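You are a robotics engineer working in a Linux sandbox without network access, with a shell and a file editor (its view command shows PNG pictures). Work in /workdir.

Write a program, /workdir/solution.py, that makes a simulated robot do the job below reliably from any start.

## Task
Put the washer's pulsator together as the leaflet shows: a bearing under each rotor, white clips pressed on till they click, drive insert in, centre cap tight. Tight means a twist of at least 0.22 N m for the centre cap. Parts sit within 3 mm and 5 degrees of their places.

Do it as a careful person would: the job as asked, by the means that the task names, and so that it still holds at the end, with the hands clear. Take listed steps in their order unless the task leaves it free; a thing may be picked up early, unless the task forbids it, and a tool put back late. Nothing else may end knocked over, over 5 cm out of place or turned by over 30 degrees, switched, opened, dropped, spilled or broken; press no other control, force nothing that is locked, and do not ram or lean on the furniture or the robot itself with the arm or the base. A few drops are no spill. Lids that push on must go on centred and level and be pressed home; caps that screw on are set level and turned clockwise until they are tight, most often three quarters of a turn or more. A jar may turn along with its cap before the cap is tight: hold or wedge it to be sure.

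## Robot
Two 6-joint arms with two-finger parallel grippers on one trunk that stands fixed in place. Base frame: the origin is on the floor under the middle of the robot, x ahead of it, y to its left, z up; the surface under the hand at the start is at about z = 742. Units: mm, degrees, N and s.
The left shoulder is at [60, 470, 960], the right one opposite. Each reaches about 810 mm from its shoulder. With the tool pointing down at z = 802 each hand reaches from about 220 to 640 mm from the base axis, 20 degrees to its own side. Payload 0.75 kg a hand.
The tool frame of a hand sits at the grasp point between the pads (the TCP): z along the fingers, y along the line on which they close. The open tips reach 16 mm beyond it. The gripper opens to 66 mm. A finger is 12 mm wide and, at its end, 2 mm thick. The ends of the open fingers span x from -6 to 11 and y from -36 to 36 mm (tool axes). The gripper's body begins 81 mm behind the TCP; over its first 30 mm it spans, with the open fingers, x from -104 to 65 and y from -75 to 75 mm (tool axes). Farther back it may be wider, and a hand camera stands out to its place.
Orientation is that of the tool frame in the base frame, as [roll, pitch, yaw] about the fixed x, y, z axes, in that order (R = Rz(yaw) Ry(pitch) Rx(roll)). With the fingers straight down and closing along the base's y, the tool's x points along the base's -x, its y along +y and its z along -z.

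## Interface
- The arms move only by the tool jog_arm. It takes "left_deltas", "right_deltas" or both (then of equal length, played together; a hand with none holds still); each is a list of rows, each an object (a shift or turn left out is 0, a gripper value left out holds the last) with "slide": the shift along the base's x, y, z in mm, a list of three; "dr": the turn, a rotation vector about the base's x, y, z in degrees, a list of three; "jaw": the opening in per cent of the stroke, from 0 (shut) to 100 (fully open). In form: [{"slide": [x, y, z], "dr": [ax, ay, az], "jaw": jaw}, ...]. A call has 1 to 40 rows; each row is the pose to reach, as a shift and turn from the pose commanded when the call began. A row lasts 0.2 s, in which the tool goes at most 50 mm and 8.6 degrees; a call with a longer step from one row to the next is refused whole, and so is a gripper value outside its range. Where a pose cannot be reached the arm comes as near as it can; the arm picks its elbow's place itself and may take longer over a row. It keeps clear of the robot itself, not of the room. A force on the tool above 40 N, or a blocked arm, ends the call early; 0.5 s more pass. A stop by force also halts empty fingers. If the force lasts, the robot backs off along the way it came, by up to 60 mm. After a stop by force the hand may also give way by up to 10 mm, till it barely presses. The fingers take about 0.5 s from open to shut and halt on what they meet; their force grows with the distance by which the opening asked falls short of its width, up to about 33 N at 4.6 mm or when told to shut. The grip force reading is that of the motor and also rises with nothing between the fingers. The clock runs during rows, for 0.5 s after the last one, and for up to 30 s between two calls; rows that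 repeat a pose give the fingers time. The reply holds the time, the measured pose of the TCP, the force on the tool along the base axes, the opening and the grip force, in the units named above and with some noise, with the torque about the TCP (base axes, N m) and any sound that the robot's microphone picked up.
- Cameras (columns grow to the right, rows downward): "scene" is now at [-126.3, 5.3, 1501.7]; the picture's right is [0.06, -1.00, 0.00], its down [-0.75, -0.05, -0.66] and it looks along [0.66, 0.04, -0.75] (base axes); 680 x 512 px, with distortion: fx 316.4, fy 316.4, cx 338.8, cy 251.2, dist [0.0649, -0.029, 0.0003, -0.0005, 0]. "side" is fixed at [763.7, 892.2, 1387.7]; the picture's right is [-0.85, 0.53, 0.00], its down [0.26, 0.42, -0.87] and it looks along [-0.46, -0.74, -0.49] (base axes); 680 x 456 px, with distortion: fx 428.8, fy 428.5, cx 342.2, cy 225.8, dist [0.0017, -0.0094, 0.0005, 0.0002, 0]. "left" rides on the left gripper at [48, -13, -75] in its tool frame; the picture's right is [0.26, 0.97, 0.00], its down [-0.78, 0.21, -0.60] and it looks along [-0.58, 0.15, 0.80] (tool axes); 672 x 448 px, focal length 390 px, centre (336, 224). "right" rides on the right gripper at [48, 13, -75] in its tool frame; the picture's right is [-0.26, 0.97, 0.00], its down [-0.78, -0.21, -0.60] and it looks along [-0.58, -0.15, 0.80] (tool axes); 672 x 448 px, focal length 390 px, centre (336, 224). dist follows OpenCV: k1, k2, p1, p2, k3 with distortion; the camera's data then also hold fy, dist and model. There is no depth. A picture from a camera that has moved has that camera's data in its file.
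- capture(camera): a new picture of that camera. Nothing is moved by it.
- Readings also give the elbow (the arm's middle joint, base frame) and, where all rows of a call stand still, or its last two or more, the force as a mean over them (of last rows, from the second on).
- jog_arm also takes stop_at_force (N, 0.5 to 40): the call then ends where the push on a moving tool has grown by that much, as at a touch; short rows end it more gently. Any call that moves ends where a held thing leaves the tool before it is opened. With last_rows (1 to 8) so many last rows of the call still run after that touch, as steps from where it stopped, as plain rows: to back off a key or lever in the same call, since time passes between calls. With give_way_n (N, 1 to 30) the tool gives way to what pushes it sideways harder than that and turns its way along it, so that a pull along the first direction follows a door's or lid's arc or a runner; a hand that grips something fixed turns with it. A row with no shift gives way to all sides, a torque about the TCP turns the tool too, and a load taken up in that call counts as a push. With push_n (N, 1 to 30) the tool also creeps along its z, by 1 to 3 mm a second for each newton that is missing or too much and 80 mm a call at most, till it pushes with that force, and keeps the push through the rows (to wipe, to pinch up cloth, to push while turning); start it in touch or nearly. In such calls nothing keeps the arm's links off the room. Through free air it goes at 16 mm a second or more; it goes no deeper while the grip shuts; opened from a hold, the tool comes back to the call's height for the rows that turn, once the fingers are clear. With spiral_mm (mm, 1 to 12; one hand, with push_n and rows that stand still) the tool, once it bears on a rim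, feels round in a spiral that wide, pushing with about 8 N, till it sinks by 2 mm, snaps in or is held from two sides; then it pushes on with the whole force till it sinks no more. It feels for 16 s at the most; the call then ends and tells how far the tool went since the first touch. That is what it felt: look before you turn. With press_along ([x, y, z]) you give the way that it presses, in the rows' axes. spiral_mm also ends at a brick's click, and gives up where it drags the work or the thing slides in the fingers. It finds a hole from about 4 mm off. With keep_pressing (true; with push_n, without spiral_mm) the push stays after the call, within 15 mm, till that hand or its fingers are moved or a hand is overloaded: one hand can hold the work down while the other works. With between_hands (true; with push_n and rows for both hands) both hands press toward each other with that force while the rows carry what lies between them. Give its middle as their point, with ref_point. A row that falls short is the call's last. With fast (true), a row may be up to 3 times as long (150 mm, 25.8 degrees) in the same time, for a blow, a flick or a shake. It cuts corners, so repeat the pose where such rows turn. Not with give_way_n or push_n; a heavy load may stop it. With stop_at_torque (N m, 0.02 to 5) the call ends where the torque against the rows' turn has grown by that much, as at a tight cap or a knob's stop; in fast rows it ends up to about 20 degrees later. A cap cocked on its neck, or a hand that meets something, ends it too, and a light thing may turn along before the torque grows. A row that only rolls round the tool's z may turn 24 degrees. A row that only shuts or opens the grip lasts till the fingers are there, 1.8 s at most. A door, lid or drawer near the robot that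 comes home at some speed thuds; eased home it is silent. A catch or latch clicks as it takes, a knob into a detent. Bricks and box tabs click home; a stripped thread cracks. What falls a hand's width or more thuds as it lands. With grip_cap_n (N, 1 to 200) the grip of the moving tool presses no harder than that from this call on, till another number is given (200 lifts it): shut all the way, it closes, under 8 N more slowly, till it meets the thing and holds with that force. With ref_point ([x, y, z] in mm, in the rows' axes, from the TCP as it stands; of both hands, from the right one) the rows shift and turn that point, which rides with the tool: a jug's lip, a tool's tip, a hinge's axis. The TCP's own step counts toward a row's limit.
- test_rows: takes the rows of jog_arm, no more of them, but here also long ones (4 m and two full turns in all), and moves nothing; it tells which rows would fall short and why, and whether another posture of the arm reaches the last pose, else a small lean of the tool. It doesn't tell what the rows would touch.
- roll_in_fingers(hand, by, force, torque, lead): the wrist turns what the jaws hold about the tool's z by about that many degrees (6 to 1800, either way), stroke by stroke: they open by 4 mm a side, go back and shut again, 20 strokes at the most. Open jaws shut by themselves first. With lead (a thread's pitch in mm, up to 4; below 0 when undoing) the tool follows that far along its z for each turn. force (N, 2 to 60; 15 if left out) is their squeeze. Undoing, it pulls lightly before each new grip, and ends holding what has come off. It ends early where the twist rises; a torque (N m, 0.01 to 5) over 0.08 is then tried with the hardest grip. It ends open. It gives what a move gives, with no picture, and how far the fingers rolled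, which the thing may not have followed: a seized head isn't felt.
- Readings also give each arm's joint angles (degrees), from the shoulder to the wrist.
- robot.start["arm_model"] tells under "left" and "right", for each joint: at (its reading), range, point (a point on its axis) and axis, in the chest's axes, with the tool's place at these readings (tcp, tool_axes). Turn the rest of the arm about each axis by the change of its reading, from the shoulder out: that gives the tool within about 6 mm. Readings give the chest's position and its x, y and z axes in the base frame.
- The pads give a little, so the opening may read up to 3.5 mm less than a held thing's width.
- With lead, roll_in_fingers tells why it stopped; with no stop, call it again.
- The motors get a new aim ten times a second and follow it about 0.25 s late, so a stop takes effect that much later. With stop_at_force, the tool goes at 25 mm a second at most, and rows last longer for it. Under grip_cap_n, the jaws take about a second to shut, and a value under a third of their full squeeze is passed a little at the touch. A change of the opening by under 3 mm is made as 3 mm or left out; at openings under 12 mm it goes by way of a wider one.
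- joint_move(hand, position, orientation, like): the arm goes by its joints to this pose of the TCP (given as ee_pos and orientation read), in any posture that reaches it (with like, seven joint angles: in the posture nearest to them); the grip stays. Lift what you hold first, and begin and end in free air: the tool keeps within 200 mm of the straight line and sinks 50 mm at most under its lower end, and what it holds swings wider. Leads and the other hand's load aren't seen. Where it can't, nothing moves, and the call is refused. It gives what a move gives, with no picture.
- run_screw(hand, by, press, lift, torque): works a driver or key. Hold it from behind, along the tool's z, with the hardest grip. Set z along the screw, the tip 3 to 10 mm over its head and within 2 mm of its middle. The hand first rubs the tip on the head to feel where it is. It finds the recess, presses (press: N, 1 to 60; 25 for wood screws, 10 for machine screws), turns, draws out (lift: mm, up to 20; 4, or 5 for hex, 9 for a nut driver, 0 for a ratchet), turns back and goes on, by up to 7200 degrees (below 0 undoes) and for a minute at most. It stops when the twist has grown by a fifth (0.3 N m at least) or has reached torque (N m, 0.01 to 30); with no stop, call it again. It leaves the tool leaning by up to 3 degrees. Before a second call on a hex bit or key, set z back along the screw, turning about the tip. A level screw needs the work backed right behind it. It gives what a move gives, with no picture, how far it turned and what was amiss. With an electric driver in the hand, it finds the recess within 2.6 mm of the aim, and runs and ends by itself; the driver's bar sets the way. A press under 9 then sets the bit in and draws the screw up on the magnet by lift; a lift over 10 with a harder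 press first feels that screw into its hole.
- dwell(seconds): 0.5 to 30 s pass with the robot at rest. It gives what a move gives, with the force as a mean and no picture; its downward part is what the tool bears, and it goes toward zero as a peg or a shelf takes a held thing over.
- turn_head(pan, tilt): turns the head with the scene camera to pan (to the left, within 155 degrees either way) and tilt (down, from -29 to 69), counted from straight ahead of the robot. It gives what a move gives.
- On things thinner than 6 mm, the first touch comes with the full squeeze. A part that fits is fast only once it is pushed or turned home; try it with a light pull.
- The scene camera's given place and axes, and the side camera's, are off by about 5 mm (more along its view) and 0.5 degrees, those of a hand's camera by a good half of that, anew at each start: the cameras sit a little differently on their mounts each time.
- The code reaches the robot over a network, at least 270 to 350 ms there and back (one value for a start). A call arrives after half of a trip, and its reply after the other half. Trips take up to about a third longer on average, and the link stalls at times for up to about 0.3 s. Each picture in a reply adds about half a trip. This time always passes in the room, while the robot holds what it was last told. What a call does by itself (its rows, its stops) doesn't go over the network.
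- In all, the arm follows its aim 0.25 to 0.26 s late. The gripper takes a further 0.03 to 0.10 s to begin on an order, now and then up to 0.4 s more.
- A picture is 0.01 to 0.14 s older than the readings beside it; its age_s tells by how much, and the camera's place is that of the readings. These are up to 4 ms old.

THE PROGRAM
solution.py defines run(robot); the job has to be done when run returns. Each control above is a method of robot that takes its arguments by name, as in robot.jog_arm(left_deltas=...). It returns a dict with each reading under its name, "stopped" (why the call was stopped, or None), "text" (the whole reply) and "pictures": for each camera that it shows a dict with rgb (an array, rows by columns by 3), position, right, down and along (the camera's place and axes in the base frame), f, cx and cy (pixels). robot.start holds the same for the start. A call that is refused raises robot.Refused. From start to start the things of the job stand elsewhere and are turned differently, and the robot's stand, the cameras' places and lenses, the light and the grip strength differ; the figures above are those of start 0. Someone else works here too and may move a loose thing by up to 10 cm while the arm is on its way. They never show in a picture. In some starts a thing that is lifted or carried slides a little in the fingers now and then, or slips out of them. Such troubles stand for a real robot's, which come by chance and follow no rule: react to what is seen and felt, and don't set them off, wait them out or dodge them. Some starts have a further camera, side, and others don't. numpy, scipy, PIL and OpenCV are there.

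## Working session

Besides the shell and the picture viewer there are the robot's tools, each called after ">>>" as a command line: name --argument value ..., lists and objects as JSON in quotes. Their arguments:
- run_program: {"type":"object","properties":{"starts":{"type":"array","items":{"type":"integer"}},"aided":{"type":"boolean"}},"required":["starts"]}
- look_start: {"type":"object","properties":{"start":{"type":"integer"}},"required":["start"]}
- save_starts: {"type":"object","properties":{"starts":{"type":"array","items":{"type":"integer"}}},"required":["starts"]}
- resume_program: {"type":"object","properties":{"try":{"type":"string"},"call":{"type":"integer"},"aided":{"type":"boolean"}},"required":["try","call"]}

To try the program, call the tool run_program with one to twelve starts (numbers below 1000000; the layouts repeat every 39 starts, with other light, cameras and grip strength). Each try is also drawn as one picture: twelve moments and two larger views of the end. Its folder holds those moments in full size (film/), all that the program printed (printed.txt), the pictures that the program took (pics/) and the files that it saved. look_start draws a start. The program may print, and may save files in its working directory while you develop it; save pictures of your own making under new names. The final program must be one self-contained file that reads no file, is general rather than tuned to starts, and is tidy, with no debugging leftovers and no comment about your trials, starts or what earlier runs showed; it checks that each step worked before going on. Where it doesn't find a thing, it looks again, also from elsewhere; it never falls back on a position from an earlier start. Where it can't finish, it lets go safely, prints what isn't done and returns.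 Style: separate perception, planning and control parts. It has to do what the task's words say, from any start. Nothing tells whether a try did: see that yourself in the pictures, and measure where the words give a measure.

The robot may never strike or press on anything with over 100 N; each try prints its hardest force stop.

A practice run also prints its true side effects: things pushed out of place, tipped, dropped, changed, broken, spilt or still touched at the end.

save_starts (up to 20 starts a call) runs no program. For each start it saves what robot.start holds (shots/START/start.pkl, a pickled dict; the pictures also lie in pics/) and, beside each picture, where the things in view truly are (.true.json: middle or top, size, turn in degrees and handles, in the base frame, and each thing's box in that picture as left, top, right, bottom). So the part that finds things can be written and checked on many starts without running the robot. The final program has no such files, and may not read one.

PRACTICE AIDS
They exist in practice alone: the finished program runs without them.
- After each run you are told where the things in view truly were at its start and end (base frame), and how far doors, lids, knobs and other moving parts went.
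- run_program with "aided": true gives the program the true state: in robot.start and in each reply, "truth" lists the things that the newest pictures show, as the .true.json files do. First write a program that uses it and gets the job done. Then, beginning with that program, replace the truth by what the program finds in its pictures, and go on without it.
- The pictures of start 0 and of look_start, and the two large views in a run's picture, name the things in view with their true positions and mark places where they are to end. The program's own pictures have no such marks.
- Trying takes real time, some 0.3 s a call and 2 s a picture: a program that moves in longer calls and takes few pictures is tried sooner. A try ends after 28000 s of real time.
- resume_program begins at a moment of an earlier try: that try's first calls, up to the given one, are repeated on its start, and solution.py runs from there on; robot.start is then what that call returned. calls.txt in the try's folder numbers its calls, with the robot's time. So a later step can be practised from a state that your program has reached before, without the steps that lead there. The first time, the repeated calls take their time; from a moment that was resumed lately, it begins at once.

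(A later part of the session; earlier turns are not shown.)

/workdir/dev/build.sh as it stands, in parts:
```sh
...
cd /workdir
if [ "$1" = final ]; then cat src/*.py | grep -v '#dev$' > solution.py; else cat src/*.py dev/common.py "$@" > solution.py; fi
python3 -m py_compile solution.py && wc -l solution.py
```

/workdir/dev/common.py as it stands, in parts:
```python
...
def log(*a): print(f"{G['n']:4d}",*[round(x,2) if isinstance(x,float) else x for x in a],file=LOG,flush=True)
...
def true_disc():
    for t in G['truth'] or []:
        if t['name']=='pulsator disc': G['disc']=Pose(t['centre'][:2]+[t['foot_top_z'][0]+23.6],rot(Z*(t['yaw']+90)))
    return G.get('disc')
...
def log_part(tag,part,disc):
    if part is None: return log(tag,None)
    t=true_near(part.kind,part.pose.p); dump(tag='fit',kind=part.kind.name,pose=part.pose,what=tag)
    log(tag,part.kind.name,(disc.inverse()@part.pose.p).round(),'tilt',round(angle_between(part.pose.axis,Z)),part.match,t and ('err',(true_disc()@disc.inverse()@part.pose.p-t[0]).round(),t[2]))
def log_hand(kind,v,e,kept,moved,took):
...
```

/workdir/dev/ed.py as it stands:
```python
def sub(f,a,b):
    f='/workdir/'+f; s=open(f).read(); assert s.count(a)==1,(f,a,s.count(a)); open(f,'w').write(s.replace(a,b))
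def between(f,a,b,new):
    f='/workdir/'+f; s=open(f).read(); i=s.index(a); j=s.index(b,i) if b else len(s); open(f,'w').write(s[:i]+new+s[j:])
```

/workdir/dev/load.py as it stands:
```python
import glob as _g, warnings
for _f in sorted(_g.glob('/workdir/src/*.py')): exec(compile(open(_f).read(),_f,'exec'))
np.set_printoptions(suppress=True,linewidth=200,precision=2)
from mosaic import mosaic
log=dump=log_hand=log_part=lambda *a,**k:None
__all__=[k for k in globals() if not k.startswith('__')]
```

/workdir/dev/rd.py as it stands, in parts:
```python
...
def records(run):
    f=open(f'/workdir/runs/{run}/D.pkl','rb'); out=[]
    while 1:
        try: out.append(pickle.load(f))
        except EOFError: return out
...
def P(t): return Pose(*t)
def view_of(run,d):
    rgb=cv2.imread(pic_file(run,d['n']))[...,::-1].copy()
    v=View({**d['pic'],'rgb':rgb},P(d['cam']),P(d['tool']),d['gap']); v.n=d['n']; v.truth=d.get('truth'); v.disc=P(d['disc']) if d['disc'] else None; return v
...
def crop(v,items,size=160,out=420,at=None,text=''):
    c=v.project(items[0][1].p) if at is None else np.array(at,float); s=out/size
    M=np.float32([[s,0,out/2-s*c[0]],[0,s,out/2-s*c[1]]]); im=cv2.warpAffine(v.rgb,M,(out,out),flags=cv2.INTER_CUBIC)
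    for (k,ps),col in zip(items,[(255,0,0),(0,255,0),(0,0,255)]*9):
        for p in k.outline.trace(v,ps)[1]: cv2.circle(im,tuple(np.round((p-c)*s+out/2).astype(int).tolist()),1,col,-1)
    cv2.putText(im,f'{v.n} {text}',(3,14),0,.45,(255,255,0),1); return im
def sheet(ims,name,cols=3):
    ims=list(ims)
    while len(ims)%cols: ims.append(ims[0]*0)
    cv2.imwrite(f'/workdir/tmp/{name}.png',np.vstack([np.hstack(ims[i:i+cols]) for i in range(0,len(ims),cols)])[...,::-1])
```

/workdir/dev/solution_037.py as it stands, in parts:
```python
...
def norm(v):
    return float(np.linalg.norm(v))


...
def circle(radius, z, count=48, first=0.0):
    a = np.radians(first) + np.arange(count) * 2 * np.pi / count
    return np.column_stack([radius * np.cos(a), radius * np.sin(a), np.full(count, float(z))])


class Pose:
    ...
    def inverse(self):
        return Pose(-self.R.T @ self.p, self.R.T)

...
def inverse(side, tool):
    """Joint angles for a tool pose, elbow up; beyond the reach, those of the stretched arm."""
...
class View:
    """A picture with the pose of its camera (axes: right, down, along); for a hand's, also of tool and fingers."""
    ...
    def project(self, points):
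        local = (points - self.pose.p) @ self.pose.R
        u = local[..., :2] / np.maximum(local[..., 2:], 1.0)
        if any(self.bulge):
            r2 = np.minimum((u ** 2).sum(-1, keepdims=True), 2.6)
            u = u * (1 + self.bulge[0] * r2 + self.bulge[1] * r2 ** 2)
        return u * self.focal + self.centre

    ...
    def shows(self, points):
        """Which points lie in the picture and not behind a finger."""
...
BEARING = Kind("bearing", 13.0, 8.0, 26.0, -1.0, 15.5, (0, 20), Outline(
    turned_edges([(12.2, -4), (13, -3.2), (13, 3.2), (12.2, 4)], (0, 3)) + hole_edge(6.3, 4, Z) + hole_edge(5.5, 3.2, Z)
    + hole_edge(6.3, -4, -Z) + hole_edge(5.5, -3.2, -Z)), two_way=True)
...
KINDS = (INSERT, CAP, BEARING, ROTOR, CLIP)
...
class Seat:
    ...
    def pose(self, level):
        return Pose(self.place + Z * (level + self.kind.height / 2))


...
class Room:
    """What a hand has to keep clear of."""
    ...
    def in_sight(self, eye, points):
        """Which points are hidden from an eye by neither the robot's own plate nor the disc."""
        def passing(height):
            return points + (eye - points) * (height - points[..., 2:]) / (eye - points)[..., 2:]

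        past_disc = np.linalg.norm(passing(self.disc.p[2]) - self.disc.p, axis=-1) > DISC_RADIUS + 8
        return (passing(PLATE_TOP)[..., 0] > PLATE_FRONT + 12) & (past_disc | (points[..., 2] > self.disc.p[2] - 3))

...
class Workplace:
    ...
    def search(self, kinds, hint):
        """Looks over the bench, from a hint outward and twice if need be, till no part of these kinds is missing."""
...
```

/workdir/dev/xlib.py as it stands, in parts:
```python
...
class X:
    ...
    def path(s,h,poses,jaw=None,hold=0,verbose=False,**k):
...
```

```bash
cd /workdir && cp dev/solution_037.py solution.py && for d in runs/038_*; do echo "## $d"; grep -E "DROP|LANDED|FOUND|TROUBLE|RESULT" $d/log.txt | grep -v 'dev drop' | sed -E 's/ +/ /g; s/\[[0-9.-]+, [0-9.-]+, [0-9.]+\]//; s/LANDED [a-z]+ [a-z]+/->/' | awk '/DROP/{printf "\n%s %s",$1,$3; next}{ $1=""; printf "%s", substr($0,1,75)}' | grep -vE -e "-> \[[^]]*\] tilt (0|90|180) reach [0-9]+ FOUND after [0-9]$"; echo; done
```

```text
## runs/038_start240

203 drive -> [ 6. -11. 27.] tilt 0 reach 460 TROUBLE LOST drive insert DEV too many looks
305 centre -> [ 191. -198. -24.] tilt 180 reach 722 TROUBLE LOST centre cap no centre cap was found within reach TROUBLE the bearing is no longer where it was TROUBLE the bearing is no longer where it was TROUBLE the bearing is no longer where it was TROUBLE the right arm stopped: stopped in row 6 (right hand): the force on TROUBLE the right arm stopped: stopped in row 6 (right hand): the force on TROUBLE the bearing is no longer where it was TROUBLE the bearing is no longer where it was
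586 bearing -> [-45. 153. -23.] tilt 0 reach 302 FOUND after 12 TROUBLE the bearing is no longer where it was TROUBLE the bearing is no longer where it was TROUBLE the bearing is no longer where it was TROUBLE the bearing is no longer where it was TROUBLE the bearing is no longer where it was TROUBLE the bearing is no longer where it was TROUBLE the bearing is no longer where it was TROUBLE the bearing is no longer where it was TROUBLE the bearing is no longer where it was TROUBLE the bearing is no longer where it was TROUBLE LOST left bearing the left bearing could not be fitted TROUBLE the bearing is no longer where it was TROUBLE the bearing is no longer where it was TROUBLE the bearing is no longer where it was TROUBLE the bearing is no longer where it was TROUBLE the bearing is no longer where it was TROUBLE the bearing is no longer where it was TROUBLE the bearing is no longer where it was TROUBLE the bearing is no longer where it was TROUBLE the bearing is no longer where it was TROUBLE the bearing is no longer where it was TROUBLE LOST right bearing the right bearing could not be fitted
1628 rotor -> [-28. -47. 10.] tilt 1 reach 472 FOUND after 5
1778 clip -> [ 136. -1010. -773.] tilt 180 [757.0, -779.0, -3.0] reach 762 TROUBLE LOST left clip DEV too many looks
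1863 clip -> [ -70. -170. -17.] tilt 90 reach 556 FOUND after 8 RESULT ['drive insert', 'centre cap', 'left bearing', 'right bearing', 'le

## runs/038_start241
 TROUBLE the bearing is no longer where it was
758 drive -> [ -83. -178. -17.] tilt 90 reach 508 FOUND after 11
852 centre -> [ 8. -107. 26.] tilt 90 reach 624 FOUND after 30
1221 bearing -> [ 3. 175. -23.] tilt 0 reach 517 FOUND after 7 TROUBLE the bearing is no longer where it was
1387 bearing -> [ 2. 41. 3.] tilt 0 reach 590 FOUND after 12 TROUBLE the left arm stopped: stopped in row 1 (left hand): the force on t TROUBLE LOST right bearing no bearing was found within reach
1569 rotor -> [-45. 223. -14.] tilt 4 reach 453 FOUND after 6
1943 clip -> [ 2. -154. -20.] tilt 0 reach 584 FOUND after 17 RESULT ['right bearing'] 5482.3

## runs/038_start243
 TROUBLE the bearing is no longer where it was
287 drive -> [-135. -302. -18.] tilt 90 reach 325 TROUBLE LOST drive insert DEV too many looks
374 centre -> [ 14. -45. 22.] tilt 19 reach 618 TROUBLE LOST centre cap DEV too many looks TROUBLE the bearing is no longer where it was TROUBLE the bearing is no longer where it was TROUBLE the fingers did not close on the bearing TROUBLE the disc is no longer where it was TROUBLE the bearing is no longer where it was TROUBLE the bearing is no longer where it was TROUBLE the bearing is no longer where it was TROUBLE the bearing is no longer where it was TROUBLE the bearing is no longer where it was TROUBLE the bearing is no longer where it was TROUBLE LOST far bearing the far bearing could not be fitted TROUBLE the bearing is no longer where it was TROUBLE the bearing is no longer where it was TROUBLE the bearing is no longer where it was TROUBLE the bearing is no longer where it was TROUBLE the bearing is no longer where it was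 TROUBLE the bearing is no longer where it was TROUBLE the bearing is no longer where it was TROUBLE the bearing is no longer where it was TROUBLE the bearing is no longer where it was TROUBLE the bearing is no longer where it was TROUBLE LOST left bearing the left bearing could not be fitted TROUBLE the bearing is no longer where it was TROUBLE the bearing is no longer where it was TROUBLE the bearing is no longer where it was TROUBLE the bearing is no longer where it was TROUBLE the bearing is no longer where it was TROUBLE the bearing is no longer where it was TROUBLE the bearing is no longer where it was TROUBLE the bearing is no longer where it was TROUBLE the bearing is no longer where it was TROUBLE the bearing is no longer where it was TROUBLE LOST right bearing the right bearing could not be fitted
2186 rotor -> [206. 141. -28.] tilt 0 reach 758 TROUBLE LOST right rotor no rotor was found within reach
2249 clip -> [ 195. -118. -33.] tilt 0 reach 693 FOUND after 5 TROUBLE the clip has turned too far in the fingers TROUBLE LOST far clip DEV CAP RESULT ['drive insert', 'centre cap', 'far bearing', 'left bearing', 'righ

## runs/038_start244

554 centre -> [ 3. -10. 23.] tilt 21 reach 610 TROUBLE LOST centre cap DEV too many looks TROUBLE the bearing is no longer where it was TROUBLE the bearing is no longer where it was TROUBLE the bearing is no longer where it was TROUBLE the bearing is no longer where it was TROUBLE the bearing is no longer where it was TROUBLE the bearing is no longer where it was TROUBLE the bearing is no longer where it was TROUBLE the bearing is no longer where it was TROUBLE the bearing is no longer where it was TROUBLE the bearing is no longer where it was TROUBLE LOST far bearing the far bearing could not be fitted TROUBLE the bearing is no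 longer where it was TROUBLE the bearing is no longer where it was TROUBLE the bearing is no longer where it was TROUBLE the bearing is no longer where it was TROUBLE the bearing is no longer where it was TROUBLE the bearing is no longer where it was TROUBLE the bearing is no longer where it was TROUBLE the bearing is no longer where it was TROUBLE the bearing is no longer where it was TROUBLE the bearing is no longer where it was TROUBLE LOST left bearing the left bearing could not be fitted TROUBLE the bearing is no longer where it was TROUBLE the bearing is no longer where it was TROUBLE the bearing is no longer where it was TROUBLE the bearing is no longer where it was TROUBLE the bearing is no longer where it was TROUBLE the bearing is no longer where it was TROUBLE the bearing is no longer where it was TROUBLE the bearing is no longer where it was TROUBLE the bearing is no longer where it was TROUBLE the bearing is no longer where it was TROUBLE LOST right bearing the right bearing could not be fitted
1976 rotor -> [-52. 159. -4.] tilt 28 reach 473 FOUND after 6
2052 clip -> [ -8. -107. 5.] tilt 0 reach 626 TROUBLE LOST far clip DEV too many looks
2150 clip -> [-103. 38. 5.] tilt 0 reach 499 FOUND after 18
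2262 clip -> [-53. -95. 14.] tilt 0 reach 606 TROUBLE LOST right clip DEV CAP RESULT ['centre cap', 'far bearing', 'left bearing', 'right bearing', 'far

## runs/038_start245

165 drive -> [ -49. -200. -18.] tilt 90 reach 504 FOUND after 15 TROUBLE the drive insert is no longer where it was
515 centre -> [ 121. -246. -12.] tilt 0 reach 626 FOUND after 6 TROUBLE the bearing is no longer where it was TROUBLE the bearing is no longer where it was TROUBLE the bearing is no longer where it was TROUBLE the bearing is no longer where it was TROUBLE the bearing is no longer where it was TROUBLE the bearing is no longer where it was TROUBLE the bearing is no longer where it was TROUBLE the bearing is no longer where it was TROUBLE the bearing is no longer where it was TROUBLE the bearing is no longer where it was TROUBLE LOST far bearing the far bearing could not be fitted TROUBLE the bearing is no longer where it was TROUBLE the bearing is no longer where it was TROUBLE the bearing is no longer where it was TROUBLE the bearing is no longer where it was TROUBLE the bearing is no longer where it was TROUBLE the bearing is no longer where it was TROUBLE the bearing is no longer where it was TROUBLE the bearing is no longer where it was TROUBLE the bearing is no longer where it was TROUBLE the bearing is no longer where it was TROUBLE LOST left bearing the left bearing could not be fitted TROUBLE the bearing is no longer where it was TROUBLE the bearing is no longer where it was TROUBLE the bearing is no longer where it was TROUBLE the fingers did not close on the bearing TROUBLE the bearing is no longer where it was TROUBLE the bearing is no longer where it was TROUBLE the bearing is no longer where it was TROUBLE the bearing is no longer where it was TROUBLE the bearing is no longer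 where it was TROUBLE the bearing is no longer where it was TROUBLE LOST right bearing the right bearing could not be fitted
1826 rotor -> [-96. 313. -12.] tilt 143 reach 314 FOUND after 6 TROUBLE the rotor did not stay where it was put TROUBLE LOST right rotor no rotor was found within reach
2121 clip -> [ 28. -248. -21.] tilt 0 reach 555 FOUND after 21 TROUBLE LOST left clip DEV CAP RESULT ['far bearing', 'left bearing', 'right bearing', 'right rotor', 'le

## runs/038_start246
 TROUBLE the bearing is no longer where it was TROUBLE the bearing is no longer where it was TROUBLE the bearing is no longer where it was TROUBLE the bearing is no longer where it was
526 drive -> [ -39. -150. -17.] tilt 90 reach 522 FOUND after 18 TROUBLE the centre cap is no longer where it was
678 centre -> [ 112. -149. -11.] tilt 0 reach 652 FOUND after 5 TROUBLE the bearing is no longer where it was TROUBLE the bearing is no longer where it was TROUBLE the bearing is no longer where it was TROUBLE the bearing is no longer where it was TROUBLE the bearing is no longer where it was TROUBLE the bearing is no longer where it was TROUBLE the bearing is no longer where it was TROUBLE the bearing is no longer where it was TROUBLE the bearing is no longer where it was TROUBLE the bearing is no longer where it was TROUBLE LOST far bearing the far bearing could not be fitted TROUBLE the bearing is no longer where it was TROUBLE the bearing is no longer where it was TROUBLE the bearing is no longer where it was TROUBLE the bearing is no longer where it was TROUBLE the bearing is no longer where it was TROUBLE the bearing is no longer where it was TROUBLE the bearing is no longer where it was TROUBLE the bearing is no longer where it was TROUBLE the bearing is no longer where it was TROUBLE the bearing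 is no longer where it was TROUBLE LOST left bearing the left bearing could not be fitted TROUBLE the bearing is no longer where it was TROUBLE the bearing is no longer where it was TROUBLE the bearing is no longer where it was TROUBLE the bearing is no longer where it was TROUBLE the bearing is no longer where it was TROUBLE the bearing is no longer where it was TROUBLE the bearing is no longer where it was TROUBLE the bearing is no longer where it was TROUBLE the bearing is no longer where it was TROUBLE the bearing is no longer where it was TROUBLE LOST right bearing the right bearing could not be fitted
1874 rotor -> [163. 311. -19.] tilt 19 reach 560 FOUND after 6
1945 clip -> [ 81. -211. -17.] tilt 90 reach 590 FOUND after 21
2104 clip -> [ 65. -198. -17.] tilt 90 reach 585 FOUND after 11
2202 clip -> [-119. -134. -17.] tilt 90 reach 468 FOUND after 16 RESULT ['far bearing', 'left bearing', 'right bearing'] 6597.0

## runs/038_start247
 TROUBLE the bearing is no longer where it was TROUBLE the bearing is no longer where it was TROUBLE the bearing is no longer where it was
293 drive -> [82. 50. 13.] tilt 0 reach 593 FOUND after 16
742 bearing -> [-106. 212. -19.] tilt 0 reach 351 TROUBLE LOST far bearing DEV too many looks
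878 bearing -> [63. 50. 3.] tilt 0 reach 583 FOUND after 8 TROUBLE the bearing is no longer where it was
1045 bearing -> [-38. 39. 3.] tilt 0 reach 533 FOUND after 10
1240 rotor -> [132. 148. -12.] tilt 143 reach 565 TROUBLE LOST far rotor DEV too many looks
1335 rotor -> [-92. 41. 10.] tilt 180 reach 506 FOUND after 12 TROUBLE the rotor did not stay where it was put TROUBLE LOST right rotor no rotor was found within reach
1826 clip -> [-54. -24. 5.] tilt 180 reach 580 FOUND after 22
1982 clip -> [ -8. -76. 5.] tilt 0 reach 621 TROUBLE LOST left clip DEV too many looks
2077 clip -> [ -19. -134. 5.] tilt 0 reach 582 FOUND after 15 RESULT ['far bearing', 'far rotor', 'right rotor', 'left clip'] 6264.0

## runs/038_start248

358 drive -> [-123. -140. -18.] tilt 90 reach 452 FOUND after 26
465 centre -> [-14. -50. 15.] tilt 1 reach 594 FOUND after 5 TROUBLE the bearing is no longer where it was TROUBLE the bearing is no longer where it was TROUBLE the bearing is no longer where it was TROUBLE the bearing is no longer where it was TROUBLE the bearing is no longer where it was TROUBLE the bearing is no longer where it was TROUBLE the bearing is no longer where it was TROUBLE the bearing is no longer where it was TROUBLE the bearing is no longer where it was TROUBLE the bearing is no longer where it was TROUBLE LOST far bearing the far bearing could not be fitted TROUBLE the bearing is no longer where it was TROUBLE the bearing is no longer where it was TROUBLE the bearing is no longer where it was TROUBLE the bearing is no longer where it was TROUBLE the bearing is no longer where it was TROUBLE the bearing is no longer where it was TROUBLE the bearing is no longer where it was TROUBLE the bearing is no longer where it was TROUBLE the bearing is no longer where it was TROUBLE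 the bearing is no longer where it was TROUBLE LOST left bearing the left bearing could not be fitted TROUBLE the bearing is no longer where it was TROUBLE the bearing is no longer where it was TROUBLE the bearing is no longer where it was TROUBLE the bearing is no longer where it was TROUBLE the bearing is no longer where it was TROUBLE the bearing is no longer where it was TROUBLE the bearing is no longer where it was TROUBLE the bearing is no longer where it was TROUBLE the bearing is no longer where it was TROUBLE the bearing is no longer where it was TROUBLE LOST right bearing the right bearing could not be fitted
1560 rotor -> [69. 49. 19.] tilt 20 reach 593 FOUND after 6
1623 clip -> [121. -88. -17.] tilt 90 reach 684 TROUBLE LOST far clip DEV too many looks
1722 clip -> [ 114. -391. -21.] tilt 0 reach 590 FOUND after 14
1803 clip -> [ 73. -228. -21.] tilt 0 reach 582 FOUND after 18 RESULT ['far bearing', 'left bearing', 'right bearing', 'far clip'] 5642.1

## runs/038_start250
 TROUBLE the bearing is no longer where it was
205 drive -> [ 26. -152. -17.] tilt 90 reach 539 TROUBLE LOST drive insert DEV too many looks
295 centre -> [ 104. -163. -11.] tilt 0 reach 583 FOUND after 5 TROUBLE the bearing is no longer where it was TROUBLE the bearing is no longer where it was TROUBLE the bearing is no longer where it was TROUBLE the bearing is no longer where it was TROUBLE the bearing is no longer where it was TROUBLE the bearing is no longer where it was TROUBLE the bearing is no longer where it was TROUBLE the bearing is no longer where it was TROUBLE the bearing is no longer where it was TROUBLE the bearing is no longer where it was TROUBLE LOST far bearing the far bearing could not be fitted TROUBLE the bearing is no longer where it was TROUBLE the bearing is no longer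 where it was TROUBLE the bearing is no longer where it was TROUBLE the bearing is no longer where it was TROUBLE the bearing is no longer where it was TROUBLE the bearing is no longer where it was TROUBLE the bearing is no longer where it was TROUBLE the bearing is no longer where it was TROUBLE the bearing is no longer where it was TROUBLE the bearing is no longer where it was TROUBLE LOST left bearing the left bearing could not be fitted TROUBLE the bearing is no longer where it was TROUBLE the bearing is no longer where it was TROUBLE the bearing is no longer where it was TROUBLE the bearing is no longer where it was TROUBLE the bearing is no longer where it was TROUBLE the bearing is no longer where it was TROUBLE the bearing is no longer where it was TROUBLE the bearing is no longer where it was TROUBLE the bearing is no longer where it was TROUBLE the bearing is no longer where it was TROUBLE LOST right bearing the right bearing could not be fitted
1512 rotor -> [ 20. 195. -10.] tilt 13 reach 524 FOUND after 8
1612 rotor -> [112. 145. -11.] tilt 143 reach 627 TROUBLE LOST left rotor DEV too many looks
1710 rotor -> [-25. -40. 26.] tilt 40 reach 594 TROUBLE LOST right rotor DEV too many looks
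1808 clip -> [ 28. -84. 6.] tilt 0 reach 593 FOUND after 15
1936 clip -> [ -2. -73. 6.] tilt 0 reach 589 TROUBLE LOST left clip DEV too many looks
2032 clip -> [ -30. -126. 6.] tilt 0 reach 529 FOUND after 22 RESULT ['drive insert', 'far bearing', 'left bearing', 'right bearing', 'l

## runs/038_start251

## runs/038_start252

## runs/038_start254

233 drive -> [ 110. -187. -17.] tilt 90 reach 531 FOUND after 11
334 centre -> [ 16. -97. 15.] tilt 0 reach 500 FOUND after 5 TROUBLE the bearing is no longer where it was TROUBLE the bearing is no longer where it was TROUBLE the bearing is no longer where it was TROUBLE the bearing is no longer where it was TROUBLE the bearing is no longer where it was TROUBLE the bearing is no longer where it was TROUBLE the bearing is no longer where it was TROUBLE the bearing is no longer where it was
841 bearing -> [ 10. 116. 3.] tilt 0 reach 605 FOUND after 5 TROUBLE the bearing is no longer where it was TROUBLE the bearing is no longer where it was TROUBLE the bearing is no longer where it was TROUBLE the bearing is no longer where it was TROUBLE the bearing is no longer where it was TROUBLE the bearing is no longer where it was TROUBLE the right arm stopped: stopped in row 6 (right hand): the force on TROUBLE the bearing is no longer where it was TROUBLE the bearing is no longer where it was TROUBLE the bearing is no longer where it was TROUBLE LOST left bearing the left bearing could not be fitted TROUBLE the bearing is no longer where it was TROUBLE the bearing is no longer where it was TROUBLE the bearing is no longer where it was TROUBLE the bearing is no longer where it was TROUBLE the bearing is no longer where it was TROUBLE the bearing is no longer where it was TROUBLE the bearing is no longer where it was TROUBLE the right arm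 stopped: stopped in row 3 (right hand): the force on TROUBLE the bearing is no longer where it was TROUBLE the bearing is no longer where it was TROUBLE LOST right bearing the right bearing could not be fitted
1831 rotor -> [-115. 169. -16.] tilt 180 reach 476 FOUND after 5 TROUBLE the rotor did not stay where it was put TROUBLE LOST right rotor no rotor was found within reach TROUBLE the clip is no longer where it was
2132 clip -> [ 79. 100. 6.] tilt 180 reach 668 TROUBLE LOST far clip DEV too many looks
2232 clip -> [ 102. -262. -20.] tilt 0 reach 486 FOUND after 5 TROUBLE LOST left clip DEV CAP RESULT ['left bearing', 'right bearing', 'right rotor', 'far clip', 'left 
```

```bash
cd /workdir
cd dev && python3 - <<'E'
from ed import *
sub('dev/common.py',"part.match,t and ('err'","part.match,t and true_disc() and ('err'")
E
cat > drops.py <<'E'
"""Dataset of drops: (run, n0, n1, kind, true local position, tilt, lost, views)."""
from rd import *
import re
def drops(runs='038'):
    out=[]
    for d in sorted(glob.glob(f'/workdir/runs/{runs}_*')):
        run=os.path.basename(d); cur=None; L=[r for r in records(run) if r['tag']=='look']
        for l in open(d+'/log.txt'):
            w=l.split()
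            if len(w)<2: continue
            if w[1]=='DROP': cur=dict(run=run,n0=int(w[0]),kind=[k for k in KINDS if k.name in l][0],p=None)
            elif w[1]=='LANDED' and cur:
                cur['p']=np.array([float(x) for x in re.search(r'\[(.*?)\]',l)[1].split()]); cur['tilt']=int(re.search(r'tilt (\d+)',l)[1])
            elif cur and (w[1]=='FOUND' or 'LOST' in l):
                cur['lost']='LOST' in l; cur['n1']=int(w[0])+(12 if cur['lost'] else 0)
                cur['looks']=[r for r in L if cur['n0']<r['n']<=cur['n1']]
                if cur['p'] is not None and cur['p'][2]>-100: out.append(cur)
                cur=None
    return out
def visible(c,far=450):
    for r in c['looks']:
        disc=P(r['disc']); p=disc@c['p']; v=View({**r['pic'],'rgb':np.zeros((448,672,3),np.uint8)},P(r['cam']),P(r['tool']),r['gap'])
        if v.shows(p+circle(c['kind'].radius+3,0,8)).all() and norm(p-v.pose.p)<far and Room(disc,[]).in_sight(v.pose.p,p): yield view_of(c['run'],r),p
if __name__=='__main__':
    D=drops(); print(len(D),sum(c['lost'] for c in D)); ims=[]
    for c in D:
        if c['lost']:
            V=sorted(visible(c),key=lambda a:norm(a[1]-a[0].pose.p))
            for v,p in V[:1]+V[-1:]: ims.append(crop(v,[],(2*c['kind'].radius+45)*390/(v.pose.inverse()@p)[2],170,at=v.project(p),text=f"{c['run'][-3:]} t{c['tilt']} {len(V)}"))
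    sheet(ims,'a',8)
E
python3 drops.py
```

```text
81 17Traceback (most recent call last):
  File "/workdir/dev/drops.py", line 28, in <module>
    V=sorted(visible(c),key=lambda a:norm(a[1]-a[0].pose.p))
  File "/workdir/dev/drops.py", line 23, in visible
    if v.shows(p+circle(c['kind'].radius+3,0,8)).all() and norm(p-v.pose.p)<far and Room(disc,[]).in_sight(v.pose.p,p): yield view_of(c['run'],r),p
                                                                                                                              ~~~~~~~^^^^^^^^^^^^
  File "/workdir/dev/rd.py", line 18, in view_of
    rgb=cv2.imread(pic_file(run,d['n']))[...,::-1].copy()
                   ~~~~~~~~^^^^^^^^^^^^
  File "/workdir/dev/rd.py", line 15, in pic_file
    def pic_file(run,n): return _files(run)[n]
                                ~~~~~~~~~~~^^^
KeyError: 2305
```

View /workdir/tmp/a.png

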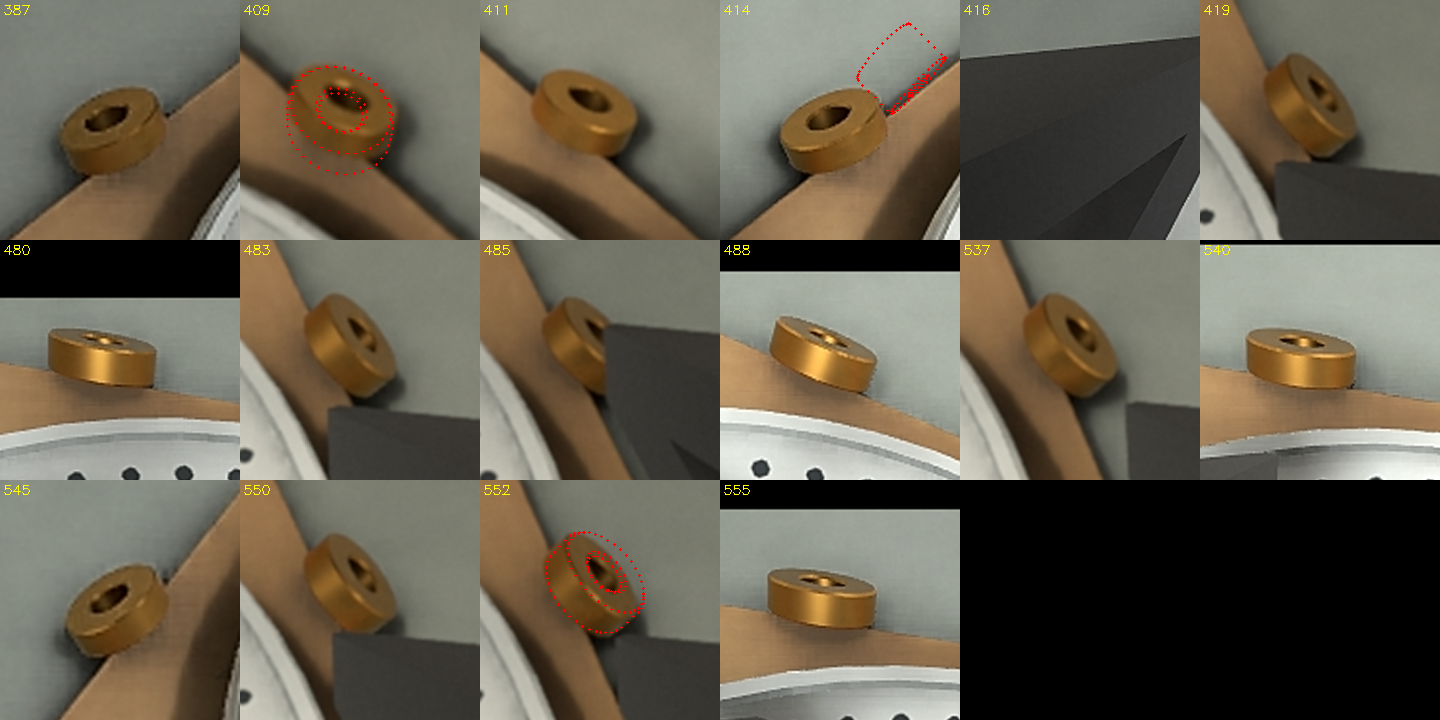

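```bash
cd /workdir/dev && sed -i "s/if r\['tag'\]=='look'\]/if r['tag']=='look' and r['n']<2300]/" drops.py && python3 drops.py && grep -h "inspect bearing" ../runs/038_start24[468]/log.txt | awk '{print}' | sed -E 's/ +/ /g' | grep -v "tilt 0 " | shuf -n 12 --random-source=drops.py | cut -c1-70
```

```text
81 17
 855 inspect bearing [-203. -482. -28.] tilt 80 0.73 ('err', array([ 2
1593 inspect bearing [-209. -484. -26.] tilt 57 0.74 ('err', array([ -
 360 inspect bearing [ 14. -504. -26.] tilt 78 0.56 ('err', array([ -1
 336 inspect bearing [ 89. -554. -27.] tilt 90 0.6 ('err', array([ -32
 73 inspect bearing [-217. -383. -27.] tilt 90 0.72 ('err', array([-14
 425 inspect bearing [-208. -484. -26.] tilt 58 0.74 ('err', array([ -
 932 inspect bearing [-203. -332. -26.] tilt 83 0.66 ('err', array([ -
1558 inspect bearing [ 121. -422. -27.] tilt 73 0.63 ('err', array([ 8
 378 inspect bearing [-154. -405. -26.] tilt 76 0.7 ('err', array([ 21
 795 inspect bearing [-203. -489. -28.] tilt 76 0.71 ('err', array([ 2
1643 inspect bearing [ 219. -169. -27.] tilt 90 0.52 ('err', array([ 2
1631 inspect bearing [-217. -483. -28.] tilt 57 0.71 ('err', array([ -
```

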